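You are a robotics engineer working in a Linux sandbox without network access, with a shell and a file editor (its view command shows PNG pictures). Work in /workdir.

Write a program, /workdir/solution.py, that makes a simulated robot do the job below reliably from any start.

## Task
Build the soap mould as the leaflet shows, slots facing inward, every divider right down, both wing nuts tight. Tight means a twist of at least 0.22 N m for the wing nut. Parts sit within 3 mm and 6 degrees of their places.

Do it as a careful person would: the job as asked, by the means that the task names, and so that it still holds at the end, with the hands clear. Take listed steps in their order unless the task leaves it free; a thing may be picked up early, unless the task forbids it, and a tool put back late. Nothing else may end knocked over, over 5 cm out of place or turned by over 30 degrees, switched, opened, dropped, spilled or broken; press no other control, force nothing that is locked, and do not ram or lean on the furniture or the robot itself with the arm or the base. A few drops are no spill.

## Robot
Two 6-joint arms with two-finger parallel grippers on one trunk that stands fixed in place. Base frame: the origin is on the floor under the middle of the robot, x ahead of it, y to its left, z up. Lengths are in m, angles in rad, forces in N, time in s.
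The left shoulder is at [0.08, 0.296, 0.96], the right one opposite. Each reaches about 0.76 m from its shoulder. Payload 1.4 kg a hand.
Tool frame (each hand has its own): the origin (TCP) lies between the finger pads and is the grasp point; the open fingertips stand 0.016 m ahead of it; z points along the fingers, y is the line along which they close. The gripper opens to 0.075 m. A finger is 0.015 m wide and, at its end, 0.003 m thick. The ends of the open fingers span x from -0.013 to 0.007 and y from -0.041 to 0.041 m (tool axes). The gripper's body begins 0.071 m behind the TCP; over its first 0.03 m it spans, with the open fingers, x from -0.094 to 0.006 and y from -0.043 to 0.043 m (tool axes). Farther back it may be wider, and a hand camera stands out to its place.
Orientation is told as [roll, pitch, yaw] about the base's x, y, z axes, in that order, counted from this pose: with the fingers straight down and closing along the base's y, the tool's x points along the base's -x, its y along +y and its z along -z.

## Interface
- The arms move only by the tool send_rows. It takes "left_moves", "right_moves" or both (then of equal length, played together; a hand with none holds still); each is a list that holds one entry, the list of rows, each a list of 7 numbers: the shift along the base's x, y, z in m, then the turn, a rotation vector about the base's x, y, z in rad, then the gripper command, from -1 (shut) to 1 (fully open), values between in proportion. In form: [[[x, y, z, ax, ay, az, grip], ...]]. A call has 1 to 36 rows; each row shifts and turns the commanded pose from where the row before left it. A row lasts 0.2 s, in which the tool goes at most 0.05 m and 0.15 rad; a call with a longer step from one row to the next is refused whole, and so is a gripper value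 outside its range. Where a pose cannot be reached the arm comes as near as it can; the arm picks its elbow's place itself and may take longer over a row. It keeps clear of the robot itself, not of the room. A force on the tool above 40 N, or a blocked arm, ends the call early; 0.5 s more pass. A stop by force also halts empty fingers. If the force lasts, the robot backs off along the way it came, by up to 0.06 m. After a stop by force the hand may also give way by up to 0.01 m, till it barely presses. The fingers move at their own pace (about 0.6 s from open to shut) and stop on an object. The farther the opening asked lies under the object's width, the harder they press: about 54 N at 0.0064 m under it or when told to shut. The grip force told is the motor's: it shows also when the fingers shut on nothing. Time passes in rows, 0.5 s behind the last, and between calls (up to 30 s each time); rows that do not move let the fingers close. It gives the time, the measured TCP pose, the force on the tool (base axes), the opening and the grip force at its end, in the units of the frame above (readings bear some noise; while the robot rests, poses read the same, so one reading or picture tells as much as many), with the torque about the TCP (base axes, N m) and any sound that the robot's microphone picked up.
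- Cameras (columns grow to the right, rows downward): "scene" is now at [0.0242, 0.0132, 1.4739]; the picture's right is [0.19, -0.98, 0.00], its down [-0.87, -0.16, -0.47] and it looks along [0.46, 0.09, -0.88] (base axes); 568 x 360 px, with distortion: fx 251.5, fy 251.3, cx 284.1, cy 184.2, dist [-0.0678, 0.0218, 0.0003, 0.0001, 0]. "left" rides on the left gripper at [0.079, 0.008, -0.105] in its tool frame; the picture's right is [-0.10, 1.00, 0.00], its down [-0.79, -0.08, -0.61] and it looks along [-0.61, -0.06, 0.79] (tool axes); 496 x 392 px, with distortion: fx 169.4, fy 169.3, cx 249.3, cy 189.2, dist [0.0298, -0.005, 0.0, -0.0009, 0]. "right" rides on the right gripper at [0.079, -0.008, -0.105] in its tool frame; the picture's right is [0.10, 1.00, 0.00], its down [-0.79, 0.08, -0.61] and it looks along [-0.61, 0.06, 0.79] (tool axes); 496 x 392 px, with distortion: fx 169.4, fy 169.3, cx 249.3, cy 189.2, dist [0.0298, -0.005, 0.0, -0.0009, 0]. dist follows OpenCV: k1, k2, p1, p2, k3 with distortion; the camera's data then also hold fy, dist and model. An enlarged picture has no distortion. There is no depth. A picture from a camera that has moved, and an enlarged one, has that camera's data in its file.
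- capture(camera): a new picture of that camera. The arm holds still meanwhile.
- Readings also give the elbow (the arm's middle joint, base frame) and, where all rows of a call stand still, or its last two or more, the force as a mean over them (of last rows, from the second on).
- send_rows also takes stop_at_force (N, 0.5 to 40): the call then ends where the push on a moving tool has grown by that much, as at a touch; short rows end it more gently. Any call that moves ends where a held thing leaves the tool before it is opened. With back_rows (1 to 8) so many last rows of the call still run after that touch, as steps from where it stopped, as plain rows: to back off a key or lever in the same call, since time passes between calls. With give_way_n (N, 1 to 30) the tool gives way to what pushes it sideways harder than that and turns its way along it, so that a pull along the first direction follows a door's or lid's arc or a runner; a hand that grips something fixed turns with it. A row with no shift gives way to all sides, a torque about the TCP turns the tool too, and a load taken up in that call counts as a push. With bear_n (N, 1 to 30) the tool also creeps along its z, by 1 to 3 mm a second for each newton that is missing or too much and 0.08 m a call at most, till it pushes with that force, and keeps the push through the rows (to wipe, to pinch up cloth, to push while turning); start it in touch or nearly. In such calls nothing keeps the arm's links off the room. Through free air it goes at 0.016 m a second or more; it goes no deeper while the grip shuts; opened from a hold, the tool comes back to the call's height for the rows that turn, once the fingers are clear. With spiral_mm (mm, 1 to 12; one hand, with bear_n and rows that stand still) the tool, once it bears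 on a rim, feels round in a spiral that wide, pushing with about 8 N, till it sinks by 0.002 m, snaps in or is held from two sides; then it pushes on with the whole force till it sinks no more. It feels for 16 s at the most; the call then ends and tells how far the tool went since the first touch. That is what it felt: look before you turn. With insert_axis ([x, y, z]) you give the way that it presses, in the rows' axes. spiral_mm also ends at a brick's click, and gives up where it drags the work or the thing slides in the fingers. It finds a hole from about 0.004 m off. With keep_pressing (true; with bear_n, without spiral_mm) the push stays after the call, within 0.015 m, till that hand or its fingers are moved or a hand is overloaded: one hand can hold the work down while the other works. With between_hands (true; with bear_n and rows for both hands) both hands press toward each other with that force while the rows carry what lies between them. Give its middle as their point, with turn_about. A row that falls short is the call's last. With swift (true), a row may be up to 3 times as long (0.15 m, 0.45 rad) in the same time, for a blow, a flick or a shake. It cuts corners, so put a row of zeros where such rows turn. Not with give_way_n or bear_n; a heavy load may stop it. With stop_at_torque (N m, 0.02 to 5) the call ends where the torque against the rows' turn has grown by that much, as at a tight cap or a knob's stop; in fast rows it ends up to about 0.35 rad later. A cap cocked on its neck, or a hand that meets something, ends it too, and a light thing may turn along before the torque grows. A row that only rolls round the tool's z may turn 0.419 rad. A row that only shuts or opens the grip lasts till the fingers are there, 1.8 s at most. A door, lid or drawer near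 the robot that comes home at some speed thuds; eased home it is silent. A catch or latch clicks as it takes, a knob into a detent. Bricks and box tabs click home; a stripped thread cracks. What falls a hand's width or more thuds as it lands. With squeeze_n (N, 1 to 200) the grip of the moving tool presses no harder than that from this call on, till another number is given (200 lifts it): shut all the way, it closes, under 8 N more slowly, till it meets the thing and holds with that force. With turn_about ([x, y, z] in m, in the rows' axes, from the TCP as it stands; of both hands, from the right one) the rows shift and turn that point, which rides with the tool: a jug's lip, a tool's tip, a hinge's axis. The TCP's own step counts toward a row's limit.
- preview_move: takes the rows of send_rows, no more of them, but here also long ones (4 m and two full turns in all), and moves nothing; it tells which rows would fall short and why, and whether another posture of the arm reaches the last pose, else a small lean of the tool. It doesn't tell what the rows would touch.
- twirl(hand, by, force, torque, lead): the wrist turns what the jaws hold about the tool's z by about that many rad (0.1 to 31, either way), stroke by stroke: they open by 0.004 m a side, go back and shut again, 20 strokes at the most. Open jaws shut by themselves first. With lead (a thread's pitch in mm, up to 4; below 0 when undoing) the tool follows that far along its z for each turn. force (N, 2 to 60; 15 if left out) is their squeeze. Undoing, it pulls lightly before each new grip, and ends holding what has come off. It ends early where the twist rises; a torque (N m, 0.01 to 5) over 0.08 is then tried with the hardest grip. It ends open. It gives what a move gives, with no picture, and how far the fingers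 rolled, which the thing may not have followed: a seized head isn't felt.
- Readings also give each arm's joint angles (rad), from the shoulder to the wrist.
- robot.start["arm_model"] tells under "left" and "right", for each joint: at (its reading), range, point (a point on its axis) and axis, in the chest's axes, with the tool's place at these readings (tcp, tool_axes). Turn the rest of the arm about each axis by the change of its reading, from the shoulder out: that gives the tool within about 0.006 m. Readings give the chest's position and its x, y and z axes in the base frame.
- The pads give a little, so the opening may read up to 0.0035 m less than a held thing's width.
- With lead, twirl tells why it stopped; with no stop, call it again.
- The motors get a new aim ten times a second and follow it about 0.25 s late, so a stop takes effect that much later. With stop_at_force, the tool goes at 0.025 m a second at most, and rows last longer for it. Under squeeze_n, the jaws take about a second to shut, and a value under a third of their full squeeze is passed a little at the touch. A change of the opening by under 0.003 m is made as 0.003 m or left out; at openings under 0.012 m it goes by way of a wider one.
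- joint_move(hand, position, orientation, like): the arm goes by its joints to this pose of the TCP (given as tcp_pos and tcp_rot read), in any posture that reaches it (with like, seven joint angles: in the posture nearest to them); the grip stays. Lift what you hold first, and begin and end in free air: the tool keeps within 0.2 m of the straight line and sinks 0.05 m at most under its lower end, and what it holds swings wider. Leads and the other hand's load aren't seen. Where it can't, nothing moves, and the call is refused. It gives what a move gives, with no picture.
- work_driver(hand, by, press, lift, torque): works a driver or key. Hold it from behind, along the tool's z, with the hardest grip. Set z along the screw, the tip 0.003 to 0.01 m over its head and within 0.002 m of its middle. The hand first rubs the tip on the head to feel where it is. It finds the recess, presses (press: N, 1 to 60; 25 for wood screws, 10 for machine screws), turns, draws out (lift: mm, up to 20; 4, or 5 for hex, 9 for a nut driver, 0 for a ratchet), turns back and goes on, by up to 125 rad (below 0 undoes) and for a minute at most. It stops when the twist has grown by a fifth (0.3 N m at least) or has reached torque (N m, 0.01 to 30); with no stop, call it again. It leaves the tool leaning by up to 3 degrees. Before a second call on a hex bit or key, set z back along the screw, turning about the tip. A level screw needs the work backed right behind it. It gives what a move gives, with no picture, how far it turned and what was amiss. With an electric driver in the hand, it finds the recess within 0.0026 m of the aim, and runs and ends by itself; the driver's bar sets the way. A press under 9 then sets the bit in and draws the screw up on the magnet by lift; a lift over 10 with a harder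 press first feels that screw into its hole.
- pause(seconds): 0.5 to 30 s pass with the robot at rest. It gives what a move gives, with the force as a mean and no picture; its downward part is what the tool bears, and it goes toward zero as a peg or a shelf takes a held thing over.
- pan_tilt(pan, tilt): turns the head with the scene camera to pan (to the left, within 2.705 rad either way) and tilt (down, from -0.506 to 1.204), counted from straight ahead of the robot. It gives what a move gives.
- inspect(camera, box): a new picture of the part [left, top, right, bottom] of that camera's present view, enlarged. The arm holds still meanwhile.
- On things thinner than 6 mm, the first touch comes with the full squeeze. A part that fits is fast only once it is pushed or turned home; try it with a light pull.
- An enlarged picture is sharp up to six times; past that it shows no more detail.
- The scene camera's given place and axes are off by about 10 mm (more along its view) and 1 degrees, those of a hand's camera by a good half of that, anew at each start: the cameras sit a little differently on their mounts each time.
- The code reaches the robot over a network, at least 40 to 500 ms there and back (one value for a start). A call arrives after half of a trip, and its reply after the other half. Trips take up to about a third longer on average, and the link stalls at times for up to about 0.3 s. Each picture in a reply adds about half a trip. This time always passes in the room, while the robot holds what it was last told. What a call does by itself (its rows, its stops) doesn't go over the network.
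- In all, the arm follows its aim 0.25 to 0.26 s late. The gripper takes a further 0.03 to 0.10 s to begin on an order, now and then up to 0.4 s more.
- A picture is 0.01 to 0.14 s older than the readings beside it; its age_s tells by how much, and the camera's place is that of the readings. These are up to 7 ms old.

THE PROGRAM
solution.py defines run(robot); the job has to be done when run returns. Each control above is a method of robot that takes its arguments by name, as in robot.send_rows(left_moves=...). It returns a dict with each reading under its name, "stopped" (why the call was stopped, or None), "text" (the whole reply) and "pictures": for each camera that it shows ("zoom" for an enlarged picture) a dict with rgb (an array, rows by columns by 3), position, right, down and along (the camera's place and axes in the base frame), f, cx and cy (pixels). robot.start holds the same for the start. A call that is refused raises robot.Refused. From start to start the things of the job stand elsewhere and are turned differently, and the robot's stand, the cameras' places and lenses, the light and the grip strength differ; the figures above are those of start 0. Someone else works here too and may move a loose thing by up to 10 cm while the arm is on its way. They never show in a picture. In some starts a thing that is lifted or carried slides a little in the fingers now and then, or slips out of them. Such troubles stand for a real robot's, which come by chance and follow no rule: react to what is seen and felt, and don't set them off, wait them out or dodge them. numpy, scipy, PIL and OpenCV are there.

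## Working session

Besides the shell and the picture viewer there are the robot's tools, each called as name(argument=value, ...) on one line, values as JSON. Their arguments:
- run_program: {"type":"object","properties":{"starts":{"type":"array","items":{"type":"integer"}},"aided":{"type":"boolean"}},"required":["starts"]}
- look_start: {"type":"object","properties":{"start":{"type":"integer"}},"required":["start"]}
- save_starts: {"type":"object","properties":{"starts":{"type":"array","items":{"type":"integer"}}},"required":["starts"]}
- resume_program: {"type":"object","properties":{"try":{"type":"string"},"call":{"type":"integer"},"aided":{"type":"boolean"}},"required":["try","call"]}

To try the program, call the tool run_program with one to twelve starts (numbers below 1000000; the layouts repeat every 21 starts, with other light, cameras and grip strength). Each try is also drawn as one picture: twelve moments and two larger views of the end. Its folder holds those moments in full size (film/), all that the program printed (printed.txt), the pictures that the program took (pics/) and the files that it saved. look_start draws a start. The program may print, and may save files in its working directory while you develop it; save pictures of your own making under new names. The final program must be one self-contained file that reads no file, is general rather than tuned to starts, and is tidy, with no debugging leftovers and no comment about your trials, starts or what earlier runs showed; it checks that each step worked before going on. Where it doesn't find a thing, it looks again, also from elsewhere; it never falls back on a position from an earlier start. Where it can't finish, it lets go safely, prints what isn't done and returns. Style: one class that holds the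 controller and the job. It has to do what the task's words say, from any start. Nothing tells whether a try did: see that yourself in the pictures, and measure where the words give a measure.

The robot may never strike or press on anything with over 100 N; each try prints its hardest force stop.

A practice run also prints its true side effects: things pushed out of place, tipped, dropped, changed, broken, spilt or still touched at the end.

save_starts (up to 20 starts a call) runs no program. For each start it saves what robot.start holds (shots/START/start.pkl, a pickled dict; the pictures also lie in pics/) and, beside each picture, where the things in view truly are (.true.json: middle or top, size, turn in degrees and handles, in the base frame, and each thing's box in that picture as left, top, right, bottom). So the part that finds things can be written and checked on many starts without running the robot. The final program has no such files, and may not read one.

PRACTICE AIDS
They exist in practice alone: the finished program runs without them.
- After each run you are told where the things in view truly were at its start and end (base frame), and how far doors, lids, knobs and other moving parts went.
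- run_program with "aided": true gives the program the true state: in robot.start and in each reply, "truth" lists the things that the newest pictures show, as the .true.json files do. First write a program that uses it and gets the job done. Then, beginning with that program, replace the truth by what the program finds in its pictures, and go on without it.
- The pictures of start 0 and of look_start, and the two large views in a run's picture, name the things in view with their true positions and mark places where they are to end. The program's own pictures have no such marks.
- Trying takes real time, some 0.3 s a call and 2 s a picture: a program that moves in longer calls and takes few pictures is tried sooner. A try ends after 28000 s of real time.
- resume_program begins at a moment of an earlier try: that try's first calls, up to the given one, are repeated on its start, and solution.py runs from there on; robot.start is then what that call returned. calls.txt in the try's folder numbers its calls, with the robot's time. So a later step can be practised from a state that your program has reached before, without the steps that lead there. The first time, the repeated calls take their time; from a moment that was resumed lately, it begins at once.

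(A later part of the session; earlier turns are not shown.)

```bash
cd /workdir && cat src/g_plan.py src/h_hand.py
```

```text
    # -------------------------------------------------------------- planning

    def effort(self, arm, tools):
        """How awkward it is to come down on each tool pose; infinite out of reach."""
        room = np.minimum(inverse(arm.chain, tools)[1], inverse(arm.chain, raised(tools, 0.06))[1])
        return np.where(room > 0.04, 0.15 / room.clip(0.04, 0.5) + 3 * (1 + tools[..., 2, 2]), np.inf)

    def cheapest(self, arm, tools, extra, openings, things):
        """In each column of a table of tool poses the best one that is in reach and free: its cost and its row."""
        table = self.effort(arm, tools) + extra
        costs, rows = np.full(len(openings), np.inf), np.zeros(len(openings), int)
        for column, opening in enumerate(openings):
            for row in np.argsort(table[:, column])[:4]:
                if table[row, column] < costs[column] and table[row, column] < costs.min() + 6:
                    room = self.room(self.hand(tools[row, column], opening), things, 0.015)
                    cost = table[row, column] + 6 * (1 - room / 0.015) ** 2
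                    if room > 1.2 * MM and cost < costs[column]:
                        costs[column], rows[column] = cost, row
        return costs, rows

    def spots(self, part, rests):
        """Free places on the table for a part in the given rests, and a cost for each."""
        blocked = ~self.ground | self.reserved
        for shape, frame in self.things(part):
            blocked |= footprint(apply(frame, shape.corners), 0.025 * (shape is BASE))
        space = cv2.distanceTransform((~blocked).astype(np.uint8), cv2.DIST_L2, 5) * CELL
        x, y, yaw = (a.ravel() for a in np.meshgrid(np.arange(0.24, 0.57, 0.03), np.arange(-0.54, 0.55, 0.03),
                                                    np.arange(12) * 30 * DEG))
        places = pose(np.c_[x, y, 0 * x + TABLE], turn(np.outer(yaw, UP)))
        length = part.shape.high[0]
        gaps = np.min([space[cells_of(places[:, :3, 3] + along * places[:, :3, 0])]
                       for along in np.linspace(-length, length, 11)], 0) - np.ptp(apply(rests[0], part.shape.corners)[:, 1]) / 2
        costs = 2 * norm(places[:, :2, 3] - part.pose[:2, 3], axis=1) + 30 * (0.05 - gaps).clip(0) + 3 * np.abs(x - 0.38)
        costs += 20 * (np.min([norm(places[:, :2, 3] - arm.chain.points[0, :2], axis=1) for arm in self.arms], 0) - 0.42).clip(0)
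        free = gaps > 0.02
        return np.concatenate([places[free] @ rest for rest in rests]), np.tile(costs[free], len(rests))

    def plan(self, part, goals, extra=0.0):
        """Chooses the arm and the grasp that take a part to one of the goals, or else to a handier place.

        extra is a cost for each arm, goal and grasp.
        """
        grasps = part.shape.grasps
        tools, costs = np.array([grasp.tool for grasp in grasps]), np.array([grasp.cost for grasp in grasps])
        wide, narrow = [grasp.opening for grasp in grasps], [grasp.width + RELEASE for grasp in grasps]
        things = self.things(part)
        slops = [(yaw, roll) for yaw, roll in SLOPS if not part.on or abs(yaw) <= 20 and abs(roll) <= 8]
        tips = apply(part.pose, (tools @ (0, 0, 0.01, 1))[:, :3])
        spins = [turn_of(turn(UP * yaw * DEG) @ turn(part.pose[:3, 0] * roll * DEG)) for yaw, roll in slops]
        if part.shape is NUT:  # the jaws stay level on a nut that has rolled
            slops, spins = slops[:1], [np.cross(part.pose[:3, 0], unit(part.pose[:3, 0] * (1, 1, 0)))]
        approaches = np.array([[about(tip, spin) for tip in tips] for spin in spins]) @ part.pose @ tools
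        lowest = (approaches[..., 2, :] @ np.array([(-0.0047, 0, 0.016, 1), (0.007, 0, 0.016, 1)]).T).min(-1)
        approaches[..., 2, 3] += (TABLE - lowest).clip(0, 4 * MM)
        penalty = np.array([[(abs(yaw) / 15 + abs(roll) / 8) + 2 * bool(yaw or roll)] for yaw, roll in slops])
        picks = [self.cheapest(arm, approaches, costs + penalty, wide, things) for arm in self.arms]

        def best(frames, puts):
            totals = np.array([pick[0] + put[0] for pick, put in zip(picks, puts)])
            side, column = np.unravel_index(totals.argmin(), totals.shape)
            row = picks[side][1][column]
            return Record(cost=totals.min(), arm=self.arms[side], grasp=grasps[column], index=puts[side][1][column],
                          goal=frames[puts[side][1][column]], slop=slops[row],
                          approach=inv(part.pose) @ approaches[row, column], direct=frames is goals)

        puts = [self.cheapest(arm, goals[:, None] @ tools, costs + more, narrow, things)
                for arm, more in zip(self.arms, np.broadcast_to(extra, (2, len(goals), len(grasps))))]
        plans = [best(goals, puts)]
        if plans[0].cost > 3 + np.min(extra):
            upright = part.pose[2, 2] > 0.7 or part.shape is not NUT
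            frames, detours = self.spots(part, [np.eye(4)] if upright else NUT.rests[:1])
            table = frames[:, None] @ tools
            onward = np.min([(self.effort(arm, table) + put[0]).min(1) for arm, put in zip(self.arms, puts)], 0)
            plans.append(best(frames, [self.cheapest(arm, table, (detours + onward + 2)[:, None], narrow, things)
                                       for arm in self.arms]))
        plan = min(plans, key=lambda entry: entry.cost)
        DEBUG('plan', part.shape.name, np.array([p.cost for p in plans]), plan.arm.side, 'slop', plan.slop, 'tip', plan.grasp.tool[:3, 3] * 1e3,
              'tilt', [round(np.arcsin(-(T @ plan.grasp.tool)[2, 0]) / DEG) for T in (part.pose, plan.goal)], 'to', plan.goal[:3, 3] * 1e3, round(yaw_of(plan.goal) / DEG))
        if plan.cost == np.inf:
            raise Setback(f"the {part.shape.name} is out of reach")
        return plan

    # -------------------------------------------------------------- handling

    def approach(self, arm, part, tool, opening, sink=0.0):
        """Brings the open jaws round a part, to a tool pose in its frame, looking twice on the way down."""
        arm.opening = opening
        self.travel(arm, inverse(arm.chain, raised(part.pose @ tool, 0.055))[0])
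        tip = apply(part.pose @ tool, (0, 0, 0.016))
        over = apply(part.pose, part.shape.corners)[:, 2].max() - tip[2] + 0.008
        if part.on or part.shape in (BASE, NUT):
            there = self.look(arm, part, doubt=(6 * MM, 2 * DEG))
        else:
            there = self.choose(arm, part, look_alikes(part.shape, [part.pose], [0], part.shape.slides), 0.012)
        if there:
            self.settle(arm, raised(part.pose @ tool, over), within=2 * MM)
        if not (there and self.look(arm, part, doubt=(2 * MM, 1 * DEG))):
            raise Setback(f"the {part.shape.name} is no longer in its place")
        self.settle(arm, part.pose @ tool, within=1.5 * MM, tries=2)
        if sink:
            self.slide(arm, raised(part.pose @ tool, -sink), pace=0.1, shiver=0.7)
        miss = gap(self.tool(arm), part.pose @ tool)
        DEBUG('  approach miss', dev(inv(part.pose @ tool) @ self.tool(arm)), arm.force)
        if norm(miss[:3]) > 6 * MM + sink:
            raise Setback(f"the jaws did not get round the {part.shape.name}")

    def pick(self, plan, part):
        arm, grasp = plan.arm, plan.grasp
        self.approach(arm, part, plan.approach, WIDE_OPEN if max(map(abs, plan.slop)) > 20 else grasp.opening,
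                      grasp.sink)
        self.grip(arm, 0, squeeze_n=grasp.squeeze)
        DEBUG('  width', arm.width, grasp.width)
        if abs(arm.width - grasp.width + 1 * MM) > 2.8 * MM:
            raise Setback(f"the jaws did not shut on the {part.shape.name}")
        miss = gap(np.eye(4), inv(self.tool(arm)) @ part.pose @ plan.approach) * (1, 0, 1, 0, 1, 0)
        part.held, part.on, arm.load = pose(miss[:3], turn(miss[3:])) @ inv(grasp.tool), None, part
        arm.grasped = arm.width
        self.slide(arm, raised(self.tool(arm), 0.02), raised(self.tool(arm), 0.06), pace=0.35)
        self.check_load(arm)

    def check_load(self, arm):
        """Measures how the load sits in the jaws."""
        part = arm.load
        slack = SLIPPED * ((0.35, 1, 0.35, 1, 1, 1) if part.shape is NUT else 1)
        body = Record(shape=part.shape, pose=inv(arm.mount) @ part.held, held=True, slack=slack)
        view = self.picture(arm, apply(body.pose, part.shape.at))
        covers = [(jaws(round(arm.width / MM)), inv(arm.mount))]
        result = fit([view], np.eye(4), ROUGH, [body], covers, narrowing(0.04 * view.f))
        result.view, result.covers, result.bodies, result.shift, result.fix = view, covers, [body], np.eye(4), np.eye(4); REPORT(self, arm, 'load', part, result)
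        if made_out([body]):
            part.held = arm.mount @ body.pose

    def drop_load(self, arm):
        """Notes that the load no longer moves with the hand."""
        if arm.load:
            arm.load.pose, arm.load.held, arm.load = self.tool(arm) @ arm.load.held, None, None

    def release(self, arm, opening):
        """Takes the strain off the arm and opens the jaws."""
        self.glide(arm, self.posture(arm))
        self.drop_load(arm)
        self.grip(arm, opening)

    def withdraw(self, arm, lift=0.055):
        here = self.tool(arm)
        self.slide(arm, raised(here, 0.02), pace=0.25, shiver=0.7)
        self.slide(arm, raised(here, lift), pace=0.6)

    def let_go(self, arm, lift=0.055):
        self.release(arm, min(arm.width + RELEASE, WIDE_OPEN))
        self.withdraw(arm, lift)

    def put_down(self, arm, frame):
        """Sets the load on the table."""
        part = arm.load
        self.travel(arm, inverse(arm.chain, raised(frame @ inv(part.held), 0.05))[0])
        self.check_load(arm)
        self.settle(arm, raised(frame @ inv(part.held), 0.008), within=2 * MM)
        self.slide(arm, raised(frame @ inv(part.held), -0.007), pace=0.15, shiver=0.7)
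        DEBUG('  put', dev(inv(frame) @ self.tool(arm) @ part.held), arm.force)
        arm.fix = raised(arm.fix, TABLE - apply(self.tool(arm) @ part.held, part.shape.corners)[:, 2].min())
        self.let_go(arm)
        rest = max(part.shape.rests, key=lambda entry: entry[2, :3] @ part.pose[2, :3])
        place = part.pose @ inv(rest)
        part.pose = level(*place[:2, 3], TABLE, yaw_of(place)) @ rest
        if not self.look(arm, part):
            raise Setback(f"the {part.shape.name} did not stay as it was set down")

    def lay_down(self, arm):
        """Sets the load on any free place that its grasp allows, upright if it can be."""
        part = arm.load
        for rests in ([np.eye(4)], part.shape.rests):
            frames, costs = self.spots(part, rests)
            frames = raised(frames, max(0, -apply(rests[0] @ inv(part.held), jaws(round(arm.width / MM)).corners)[:, 2].min()))
            cost, row = self.cheapest(arm, (frames @ inv(part.held))[:, None], costs[:, None], [arm.width + RELEASE], self.things())
            if cost[0] < np.inf:
                return self.put_down(arm, frames[row[0]])
        raise Setback(f"there is no place for the {part.shape.name}")

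    def fetch(self, part, goals, extra=0.0):
        """Gets a part into a hand that can take it to one of the goals. Returns the plan for that."""
        for _ in range(4):
            if self.group(part)[0].guesses:
                self.examine(self.group(part)[0])
            plan = self.plan(part, goals, extra)
            self.pick(plan, part)
            if plan.direct:
                return plan
            self.put_down(plan.arm, plan.goal)
        raise Setback(f"no grasp takes the {part.shape.name} to its place")

    def set_aside(self, part):
        """Moves a part to a free place; a nut is stood up on the way."""
        leans = [turn([angle * DEG, 0, 0]) for angle in ((-22, 22) if part.shape is NUT else (0,))]
        rests = [pose(-UP * (part.shape.corners @ lean[2]).min(), lean) for lean in leans]
        frames, costs = self.spots(part, rests)
        plan = self.fetch(part, frames, costs[:, None])
        self.put_down(plan.arm, plan.goal)

    # -------------------------------------------------------------- the base

    def choose_way(self):
        """Poses that lead the base, clear of the dividers' block, to where both arms can work all over it."""
        start, rack = self.base.pose, self.group(self.block)
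        blocked = np.any([footprint(apply(part.pose, part.shape.corners)) for part in rack], 0)
        space = cv2.distanceTransform((~blocked).astype(np.uint8), cv2.DIST_L2, 5) * CELL
        yaw = yaw_of(start) + wrap(np.pi / 2 - yaw_of(start), np.pi)
        rim, ways = BASE.at[BASE.at[:, 2] < 5 * MM], []
        loose = [apply(part.pose, part.shape.corners) for part in self.parts if part.shape in LOOSE and not part.on]
        for x, y in product(np.arange(0.35, 0.5, 0.01), np.arange(-0.06, 0.13, 0.02)):
            end = np.array([x, y, yaw])
            if not self.top[cells_of(apply(level(x, y, TABLE, yaw), 1.08 * rim))].all():
                continue
            first = np.r_[start[:2, 3], yaw_of(start)]
            for bend, via in enumerate(((first + end) / 2, (x, first[1], yaw), (first[0], y, yaw))):
                way = [level(a, b, TABLE, c) for a, b, c in np.r_[np.linspace(first, via, 12), np.linspace(via, end, 12)]]
                gaps = np.array([space[cells_of(apply(frame, rim))].min() for frame in way])
                tight = (min(0.04, gaps[0]) - gaps.min()).clip(0) + (0.04 - gaps[-1]).clip(0)
                swept = np.concatenate([apply(frame, 1.25 * rim[::8]) for frame in way])
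                inside = hull_planes(np.vstack([swept - UP, swept + UP]))[None]
                in_the_way = sum(depth_in(inside, corners).max() > 0 for corners in loose)
                ways.append((2 * x + abs(y) + 0.02 * bool(bend) + 8 * tight + 0.04 * in_the_way, way))
        if not ways:
            raise Setback("there is no room to work on the base")
        return min(ways, key=lambda entry: entry[0])[1]

    def drag(self, stud, shift):
        """Pulls the base along the table by one of its studs."""
        grasps = [grasp for grasp in BASE.grasps if grasp.tool[0, 3] * stud[0] > 0]
        tools = self.base.pose @ np.array([grasp.tool for grasp in grasps])
        options = []
        for arm, share in product(self.arms, (1, 0.6)):
            extra = self.effort(arm, pose(share * shift) @ tools) + [grasp.cost for grasp in grasps] + 8 * (1 - share)
            costs = self.cheapest(arm, tools[None], extra, [grasps[0].opening] * len(grasps), self.things())[0]
            options.append((costs.min(), arm, grasps[costs.argmin()], share))
        cost, arm, grasp, share = min(options, key=lambda entry: entry[0])
        if cost == np.inf:
            raise Setback("the base is out of reach")
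        self.approach(arm, self.base, grasp.tool, grasp.opening)
        self.grip(arm, 0, squeeze_n=200)
        if arm.width < 4 * MM:
            raise Setback("the jaws did not shut on the stud")
        start, before = self.tool(arm), self.base.pose
        self.slide(arm, moved(start, share * shift + 0.01 * unit(shift)), pace=0.25)
        done = (self.tool(arm) - start)[:3, 3] * (1, 1, 0)
        DEBUG('  dragged', arm.side, shift * 1e3, done * 1e3, arm.force)
        self.let_go(arm, 0.075)
        lever = 1.8 * before[:3, :3] @ stud
        spin = np.arctan2(np.cross(lever, done)[2], lever @ (lever + done))
        self.base.pose = about(apply(before, stud), UP * spin, done) @ before
        if not self.look(arm, self.base, doubt=(15 * MM, 6 * DEG)):
            raise Setback("the base is not where it was pulled to")
        DEBUG('  spin', spin / DEG, wrap(yaw_of(self.base.pose) - yaw_of(before)) / DEG)

    def bring_base(self):
        """Clears the way and draws the base within good reach."""
        way = self.choose_way()
        self.reserved = np.any([footprint(apply(frame, BASE.corners), 0.025) for frame in way], 0)
        for part in self.parts:
            if part.shape in LOOSE and not part.on and (self.reserved & footprint(apply(part.pose, part.shape.corners))).any():
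                self.set_aside(part)
        studs = np.array([seat[:3, 3] for seat in NUT.seats])
        track = np.array([apply(frame, studs) for frame in way])
        for _ in range(30):
            shifts = track - apply(self.base.pose, studs)
            lengths = norm(shifts, axis=2).max(1)
            DEBUG('base', self.base.pose[:2, 3] * 1e3, yaw_of(self.base.pose) / DEG, 'left', lengths[-1])
            if lengths[-1] < 0.015:
                self.reserved, self.base.done, self.workplace = False, True, self.base.pose
                return
            ahead = shifts[np.flatnonzero(lengths <= max(0.075, lengths.min() + 0.02))[-1]]
            pull = norm(ahead, axis=1) + 0.3 * (ahead * unit(studs * (1, 0, 0) @ self.base.pose[:3, :3].T)).sum(1)
            self.drag(studs[pull.argmax()], ahead[pull.argmax()])
        raise Setback("the base would not come nearer")

    # -------------------------------------------------------------- fitting the parts

    def watch(self, arm, part, frame, tools):
        """Brings an arm's camera to where it sees best how high a part is. The other hand keeps to the tool poses."""
        other, point = self.other(arm), apply(frame, part.shape.middle + UP * part.shape.drop / 2)
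        hands = [self.hand(tool, other.width, other.load) for tool in tools]
        bones = np.vstack([skeleton(other.chain, self.solve(other, tool)[0]) for tool in tools])
        arm.fix, arm.opening, options = np.eye(4), WIDE_OPEN, []
        postures = self.vantages(arm, point, 0.26)
        along, across, up = (((forward(arm.chain, postures) @ arm.mount)[:, :3, 3] - point) @ frame[:3, :3]).T ** 2
        across += along * (1 if part.shape is NUT else 0.05)
        for posture in postures[np.argsort(-across / (across + up) / np.sqrt(along + across + up))]:
            tool = forward(arm.chain, posture)
            hand = self.hand(tool, WIDE_OPEN)
            if (all(norm(posture - option[1]) > 0.3 for option in options)
                    and cdist(skeleton(arm.chain, posture), bones).min() > ELBOW_ROOM
                    and self.room(hand, sum(hands, []), 0.05) >= 0.05 and self.room(hand, self.things()) >= 0.03):
                back = inv(tool @ arm.mount)
                scene = [(shape, back @ place) for shape, place in self.things() + hands[0] + hand[:1]]
                rises = edges_in_sight(part.shape, back @ frame, scene)[1][:, 2]
                options.append((np.square(rises).sum() / norm(apply(back, point)), posture))
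                if len(options) == 15:
                    break
        if options:
            self.travel(arm, max(options, key=lambda option: option[0])[1], alone=False)
        DEBUG('  watch', np.array([round(o[0]) for o in options]), self.camera(arm)[:3, 3])

    def side_view(self, arm, part):
        """Measures with an arm's camera how high and how level a part is over the base. Returns its pose, if seen."""
        other, camera = self.other(arm), self.camera(arm)
        frame = self.tool(other) @ part.held if other.load else part.pose
        bodies = [self.body(each) for each in self.group(self.base) if each is not part]
        bodies.append(Record(shape=part.shape, pose=frame, held=False, slack=SINKING))
        hands = self.hand(self.tool(other), other.width) + self.hand(self.tool(arm), arm.width)[:1]
        covers = [(shape, inv(camera) @ place) for shape, place in hands + [self.floor]]
        points = apply(self.base.pose, BASE.at)
        points = points[norm((points - frame[:3, 3])[:, :2], axis=1) < 0.04 + 2 * part.shape.high[0]]
        view = self.picture(arm, apply(inv(camera), np.vstack([points, apply(frame, part.shape.corners)])), 9)
        result = fit([view], camera, 3 * STEADY, bodies, covers, narrowing(0.03 * view.f))
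        result.view, result.covers, result.bodies, result.shift, result.fix = view, covers, bodies, np.eye(4), np.eye(4); REPORT(self, arm, 'side', part, result); DEBUG('   change', dev(inv(frame) @ bodies[-1].pose))
        if not made_out(bodies[:-1]) or bodies[-1].support < 20:
            return None
        arm.fix = result.camera @ inv(camera) @ arm.fix
        if other.load:
            part.held = inv(self.tool(other)) @ bodies[-1].pose
        return bodies[-1].pose

    def over_seat(self, arm, seat, height, aside=(0, 0)):
        """The tool's pose that has the load at a height over its seat."""
        return self.base.pose @ seat @ pose((*aside, height)) @ inv(arm.load.held)

    def sight_seat(self, arm, seat, doubt):
        """Measures the load and its seat through the holding hand's camera, the end under the camera closely."""
        part = arm.load
        points = np.vstack([apply(frame, part.shape.at) for frame in (self.base.pose @ seat, self.tool(arm) @ part.held)])
        _, down, along = apply(inv(self.camera(arm)), points).T
        nearest = points[down / along < (down / along).min() + 0.25]
        spots = [points, nearest] if doubt[0] < 3 * MM else [np.vstack([points, apply(self.base.pose, BASE.corners)])]
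        if not self.look(arm, self.base, *spots, doubt=doubt):
            raise Setback("the base is no longer in its place")

    def height_over(self, arm, part, seat):
        """How far the part's higher end is from being right down, as an arm's camera sees it or the other arm feels it."""
        frame, other = self.side_view(arm, part), self.other(arm)
        if frame is None and not other.load:
            return np.inf
        frame = inv(self.base.pose @ seat) @ (self.tool(other) @ part.held if other.load else frame)
        DEBUG('  at', dev(frame), other.force)
        return frame[2, 3] + abs(frame[2, 0]) * part.shape.high[0]

    def line_up(self, arm, seat):
        """Brings the load over its seat, which is a pose in the base's frame."""
        self.travel(arm, inverse(arm.chain, self.over_seat(arm, seat, max(arm.load.shape.drop + 0.025, 0.05)))[0])
        self.check_load(arm)
        self.sight_seat(arm, seat, (6 * MM, 2 * DEG))

    def feel_in(self, arm, seat, rim, radius):
        """Sets the load lightly on a rim at a height over its seat, and circles there so that it drops in."""
        self.settle(arm, self.over_seat(arm, seat, rim + 0.005))
        self.sight_seat(arm, seat, (2 * MM, 0.7 * DEG))
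        self.settle(arm, self.over_seat(arm, seat, rim + 0.0015), within=0.9 * MM)
        DEBUG('  from', dev(inv(self.base.pose @ seat) @ self.tool(arm) @ arm.load.held))
        circling = [self.over_seat(arm, seat, rim - 0.004, radius * np.sin(k * np.pi / 24) * np.array([np.cos(k), np.sin(k)]))
                    for k in range(24 if radius else 1)]
        self.slide(arm, *circling, self.over_seat(arm, seat, rim - 0.009), pace=0.05, shiver=1)

    def lower(self, arm, seat, depth, more_tools=()):
        """Lowers the load into its seat, watched by the other hand, until it is less than a depth over it."""
        part, rim, other = arm.load, arm.load.shape.drop, self.other(arm)
        self.line_up(arm, seat)
        tools = [self.over_seat(arm, seat, height) for height in (0, 0.04, 0.09)]
        self.watch(other, part, self.base.pose @ seat, [*tools, *more_tools])
        self.side_view(other, part)
        for radius in FEELING:
            self.feel_in(arm, seat, rim, radius)
            height = self.height_over(other, part, seat)
            if height < rim - 2.2 * MM:
                self.slide(arm, self.over_seat(arm, seat, depth - 0.011), pace=0.12, shiver=1, stop_at_force=15)
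                height = self.height_over(other, part, seat)
            if height < depth:
                return
            rim = min(height, part.shape.drop)
        raise Setback(f"the {part.shape.name} would not go in")

    def insert(self, arm, seat):
        """Puts the load into its seat, lets go, and makes sure that it is right down."""
        part, other = arm.load, self.other(arm)
        self.lower(arm, seat, 3.3 * MM)
        self.let_go(arm)
        part.pose, part.on = self.base.pose @ seat, self.base
        if self.height_over(other, part, seat) > 1.8 * MM:
            self.rest(other)
            self.watch(arm, part, part.pose, [self.tool(other)])
            if (height := self.height_over(arm, part, seat)) > 2 * MM:
                part.pose = raised(part.pose, min(height, 0.005))
                raise Setback(f"the {part.shape.name} did not stay right down")

    def free_seats(self, part):
        placed = [inv(self.base.pose) @ other.pose for other in self.group(self.base)
                  if other.shape is part.shape and other is not part]
        return [seat for seat in part.shape.seats if all(norm((seat - frame)[:2, 3]) > 0.025 for frame in placed)]

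    def fit_in(self, part):
        """Puts a part into one of the free seats."""
        seats = self.free_seats(part)
        if part.shape not in (SIDE, END):
            seats += [seat @ level(0, 0, 0, np.pi) for seat in seats]
        plan = self.fetch(part, self.base.pose @ np.array(seats))
        self.insert(plan.arm, seats[plan.index])
        part.done = True
```

```bash
cd /workdir && cat src/i_nut.py src/j_job.py src/z_run.py x/dbg.py x/e9.py
```

```text
    # -------------------------------------------------------------- the wing nuts

    def turning(self, seat, height, yaws, tool=TURNING[0].tool):
        """The tool's poses on a nut at a height over its seat, for each of some yaws."""
        return self.base.pose @ seat @ pose(UP * height, turn(np.outer(yaws, UP))) @ tool

    def stands(self, seats):
        """For each arm and nut's seat: the effort of a stroke, the arm, and the seat turned to face that arm."""
        for arm, seat in product(self.arms, seats):
            x, y, _ = seat[:3, 3] - apply(inv(self.base.pose), arm.chain.points[0])
            facing = level(*seat[:3, 3], np.arctan2(y, x))
            yield self.effort(arm, self.turning(facing, 0, STROKE)).max(), arm, facing

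    def nut_state(self, arm, part, seat):
        """A nut's height over its seat and its yaw there."""
        frame = inv(self.base.pose @ seat) @ (self.tool(arm) @ part.held if arm.load else part.pose)
        return frame[2, 3], yaw_of(frame)

    def start_nut(self, part):
        """Stands a nut up and slips it on a free stud. It stays in the jaws if they have it by its boss."""
        for _ in range(5):
            if part.guesses:
                self.examine(part)
            if part.pose[2, 2] > 0.7:
                break
            self.set_aside(part)
        else:
            raise Setback("the wing nut would not stand up")
        goals = list(product(self.stands(self.free_seats(part)), range(0, 360, 30)))
        extra = np.full((2, len(goals), len(NUT.grasps)), BY_THE_WINGS)
        extra[..., -len(TURNING):] = np.inf
        for k, ((effort, arm, _), yaw) in enumerate(goals):
            extra[self.arms.index(arm), k, -len(TURNING):] = np.inf if yaw % 180 else effort
        seats = np.array([stand[2] @ level(0, 0, 0, yaw * DEG) for stand, yaw in goals])
        plan = self.fetch(part, self.base.pose @ seats, extra)
        arm, seat = plan.arm, goals[plan.index][0][2]
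        if plan.grasp.width == TURNING[0].width:
            part.held = part.held @ level(0, 0, 0, np.pi * (part.held[0, 0] > 0))
            self.lower(arm, seat @ level(0, 0, 0, STROKE[0]), STARTED, self.turning(seat, 0.01, STROKE[::3]))
            part.pose, part.on = self.tool(arm) @ part.held, self.base
        else:
            self.lower(arm, seats[plan.index], STARTED)
            part.on, frame = self.base, level(0, 0, *self.nut_state(arm, part, seat))
            self.let_go(arm)
            part.pose = self.base.pose @ seat @ frame

    def take_nut(self, arm, part, seat):
        """Turns the open jaws back round a nut on its stud and shuts them on it."""
        def state():
            height, yaw = self.nut_state(arm, part, seat)
            return max(height, 2 * MM), wrap(yaw - 15 * DEG, np.pi) + 15 * DEG

        now = yaw_of(inv(self.base.pose @ seat) @ self.tool(arm) @ inv(TURNING[0].tool))
        height, yaw = state()
        self.slide(arm, *self.turning(seat, height + 0.007, np.linspace(now, yaw, 9)))
        for spin in (0, 12, -24, 36, -48):
            part.pose = part.pose @ level(0, 0, 0, spin * DEG)
            if self.look(arm, part, apply(part.pose, box(*[-0.02, 0.02] * 3)), doubt=(2.5 * MM, 1 * DEG)):
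                break
        else:
            raise Setback("the wing nut is not on its stud")
        height, yaw = state()
        self.settle(arm, self.turning(seat, height, [yaw])[0])
        self.grip(arm, 0, squeeze_n=200)
        DEBUG('  nut', round(height * 1e3, 2), round(yaw / DEG), 'width', arm.width)
        if abs(arm.width - TURNING[0].width + 1 * MM) > 2.5 * MM:
            raise Setback("the jaws did not shut on the wing nut")
        part.held, arm.load = inv(self.tool(arm)) @ self.base.pose @ seat @ level(0, 0, height, yaw), part
        arm.grasped = arm.width

    def twist(self, arm):
        """The mean torque against a clockwise turn, with the hand at rest."""
        readings = []
        for _ in range(3):
            self.send(arm, [arm.aim] * 2)
            readings.append(arm.torque[2])
        return np.mean(readings)

    def stroke(self, arm, seat, idle):
        """Turns the held nut by up to half a turn. Says whether it is tight; idle collects the free torques."""
        part = arm.load
        height, yaw = self.nut_state(arm, part, seat)
        way = self.turning(seat, height - 0.003, np.linspace(yaw, STROKE[-1], 13)[1:], inv(part.held))
        if not self.slide(arm, *way, pace=0.7 if height > 3.5 * MM else 0.25, stop_at_torque=0.15):
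            idle.append(arm.torque[2])
            return False
        friction, start = np.clip(np.median(idle), 0.04, 0.15), self.base.pose
        for step in np.arange(self.nut_state(arm, part, seat)[1], STROKE[-1], -8 * DEG):
            self.slide(arm, *self.turning(seat, height, [step - 8 * DEG], inv(part.held)), pace=0.2)
            twist = self.twist(arm) - friction
            DEBUG('  twist', round(step / DEG), round(twist, 3), 'friction', friction, 'lag', ((arm.aim - arm.angles) / DEG).round(1)[5])
            if twist > TIGHT + 0.02:
                self.look(arm, self.base, doubt=(4 * MM, 4 * DEG))
                spun = abs(wrap(yaw_of(self.base.pose) - yaw_of(start))) > 4 * DEG
                if twist > TIGHT + 0.12 or spun:
                    return True
        return False

    def fasten(self, part):
        """Screws a nut down in strokes of half a turn until it is tight."""
        if not part.on:
            self.start_nut(part)
        seat = min(NUT.seats, key=lambda each: norm((self.base.pose @ each - part.pose)[:3, 3]))
        _, arm, seat = min(self.stands([seat]), key=lambda stand: (not stand[1].load, stand[0]))
        if not arm.load:
            arm.opening = NUT_OPEN
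            self.travel(arm, inverse(arm.chain, self.turning(seat, 0.06, [0])[0])[0])
            self.look(arm, self.base, doubt=(6 * MM, 2 * DEG))
            self.watch(self.other(arm), part, part.pose, [*self.turning(seat, 0.01, STROKE[::3]), self.tool(arm)])
        idle = [0.08]
        for _ in range(24):
            if not arm.load:
                self.take_nut(arm, part, seat)
            tight = self.stroke(arm, seat, idle)
            part.done = self.height_over(self.other(arm), part, seat) < 4.5 * MM and tight
            frame = level(0, 0, *self.nut_state(arm, part, seat))
            self.release(arm, NUT_OPEN)
            part.pose = self.base.pose @ seat @ frame
            if part.done:
                return self.withdraw(arm)
        raise Setback("the wing nut would not go tight")

    # -------------------------------------------------------------- the whole job

    def free_hands(self):
        """Empties both hands and folds the arms. A part that is still well held is set down first."""
        for arm in self.arms:
            if arm.load and (arm.load.on or arm.width < arm.grasped - 2 * MM):
                self.drop_load(arm)
            if self.tool(arm)[2, 3] < TABLE + 0.12:
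                if not arm.load:
                    self.release(arm, min(arm.width + RELEASE, WIDE_OPEN))
                self.withdraw(arm)
        for arm in self.arms:
            if arm.load:
                self.lay_down(arm)
        for arm in self.arms:
            self.rest(arm)

    def recover(self):
        """Finds out anew where everything is."""
        self.free_hands()
        self.search_table(self.survey(), self.parts[:1])
        self.examine(self.base)
        if self.base.done and not any(part.shape is BAR for part in self.group(self.base)):
            self.base.done = norm(apply(self.base.pose, BASE.corners) - apply(self.workplace, BASE.corners), axis=1).max() < 0.04

    def work(self):
        """Goes through the leaflet's steps from wherever the job stands."""
        if self.parts:
            self.recover()
        else:
            self.take_stock()
        SAVE(self, 'stock')
        if not self.base.done:
            self.bring_base()
            SAVE(self, 'base')
        for shape in LOOSE:
            while left := [part for part in self.parts if part.shape is shape and not part.done]:
                part = min(left, key=lambda each: (each.on is not self.base, each.pose[0, 3]))
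                (self.fasten if shape is NUT else self.fit_in)(part)
                SAVE(self, shape.name)

    def build(self):
        for _ in range(SETBACKS):
            try:
                self.work()
                break
            except (Setback, self.robot.Refused) as trouble:
                print(f"Setback: {trouble}.")
                TROUBLE(self)
        for _ in range(3):
            with suppress(Setback, self.robot.Refused):
                self.free_hands()
                break
        left = [part.shape.name for part in self.parts if part.shape in LOOSE and not part.done]
        print("Not done: " + ", ".join(left) + "." if left else "The mould is built." if self.parts else "Nothing is done.")


def run(robot):
    MouldBuilder(robot).build()


import pickle,os,sys,time
np.set_printoptions(precision=2,suppress=True,linewidth=200)
DEBUG=print
_n=[0]; _calls=[0]; KEEP=[]
_SHAPES=dict(BASE=BASE,SIDE=SIDE,END=END,SPINE=SPINE,CROSS=CROSS,BAR=BAR,NUT=NUT,BLOCK=BLOCK,LEAFLET=LEAFLET,FLOOR=FLOOR)
def _name(S): return next((k for k,v in _SHAPES.items() if v is S),None)
def _draw(v,scene,res=None,text=None):
    img=v.image.clip(0,255).astype(np.uint8)
    for k,s in res.searches:
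        S,T=scene[k]; uv=project(v,apply(T,S.at[s.index]))
        for p,c,t in zip(uv,s.counts,s.trust):
            if abs(p).max()<5000: cv2.circle(img,tuple(int(round(x*8)) for x in p),6,((0,255,0) if t>.05 else (255,0,0)) if c else ((0,200,255) if t>.05 else (0,0,255)),-1,cv2.LINE_AA,3)
    if text: cv2.putText(img,text,(3,14),0,0.5,(255,255,0),1,cv2.LINE_AA)
    return img
def dev(T): g=gap(np.eye(4),T); return np.r_[g[:3]*1e3,g[3:]/DEG].round(1)
def REPORT(m,arm,what,part,r):
    os.makedirs('dbg',exist_ok=True); _n[0]+=1
    scene=[(b.shape,b.pose if b.held else inv(r.camera)@b.pose) for b in r.bodies]
    c=pose(apply(r.bodies[0].pose,r.bodies[0].shape.middle))
    print(f'#{_n[0]}',what,arm.side[0],_name(part.shape),f'z{r.view.f/arm.lens.f:.1f}',' '.join(f'{b.match:.2f}/{b.support:.0f}' for b in r.bodies),'shift',dev(inv(c)@r.shift@c)[[0,1,5]],'fix',dev(inv(c)@r.fix@c)[2:5],
          *(['held',dev(inv(arm.load.held)@arm.mount@r.bodies[-1].pose)] if arm.load else []))
    cv2.imwrite('dbg/%03d.jpg'%_n[0],_draw(r.view,scene,r,'%d %s %s'%(_n[0],what,_name(part.shape)))[...,::-1],[cv2.IMWRITE_JPEG_QUALITY,90])
    with open('dbg/%03d.pkl'%_n[0],'wb') as f: _P(f).dump(dict(what=what,table=r.view.table,image=r.view.image.round().clip(0,255).astype(np.uint8),f=r.view.f,centre=r.view.centre,scene=scene,camera=r.camera,
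          covers=[(S if _name(S) else round(arm.width*1e3),T) for S,T in r.covers],held=[b.held for b in r.bodies]))
class _P(pickle.Pickler):
    def persistent_id(self,o): return _name(o) if isinstance(o,Record) else None
class _U(pickle.Unpickler):
    def persistent_load(self,k): return _SHAPES[k]
class Counted:
    def __init__(s,r): s.r=r; s.start=r.start; s.Refused=r.Refused
    def __getattr__(s,k):
        def f(**kw): _calls[0]+=1; return getattr(s.r,k)(**kw)
        return f
def SAVE(m,name=''):
    d={k:v for k,v in vars(m).items() if k not in('robot','reply','recover')}
    with open(f'state{_calls[0]}.pkl','wb') as f: _P(f).dump((d,_calls[0]))
    print('== saved',name,'call',_calls[0],'t',m.reply['time'])
def TROUBLE(m):
    import traceback; print('  in',' > '.join(f.name for f in traceback.extract_tb(sys.exc_info()[2])),'call',_calls[0],'t',m.reply['time'])
    SAVE(m,'trouble')
    _troubles[0]+=1
    if _troubles[0]>=MAXT: raise SystemExit
_troubles=[0]; MAXT=4
def BEGIN(robot):
    """fresh builder, or the one saved at the moment this run resumes from"""
    robot=Counted(robot)
    if robot.start['time']<0.5: return MouldBuilder(robot),True
    m=MouldBuilder.__new__(MouldBuilder); d,_calls[0]=_U(open(open('/workdir/x/resume.txt').read().split()[0],'rb')).load()
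    vars(m).update(d); m.robot=robot; m.note(robot.start); return m,False
def LAG(m,arm):
    g=gap(forward(arm.chain,arm.aim),forward(arm.chain,arm.angles)); t=[l for l in m.reply['text'].split('\n') if 'out of reach' in l]
    if norm(g[:3])>0.03 or t or (m.reply['stopped'] and 'torque' not in m.reply['stopped']):
        print('  LAG call',_calls[0],arm.side,(g[:3]*1e3).round(),'q',(arm.aim/DEG).round(),m.reply['stopped'],t and t[0][t[0].find('('):][:120])
def run(robot):
    m,fresh=BEGIN(robot)
    if not fresh:
        for p in m.parts:
            if not hasattr(p,'done'): p.done=p is m.base or p.on is m.base
        rec=m.recover
        def once(): m.__dict__.pop('recover')
        if 'trouble' not in open('/workdir/x/resume.txt').read(): m.recover=once
    try: m.build()
    except SystemExit: print('gave up')
    print('\n'*1500)
```

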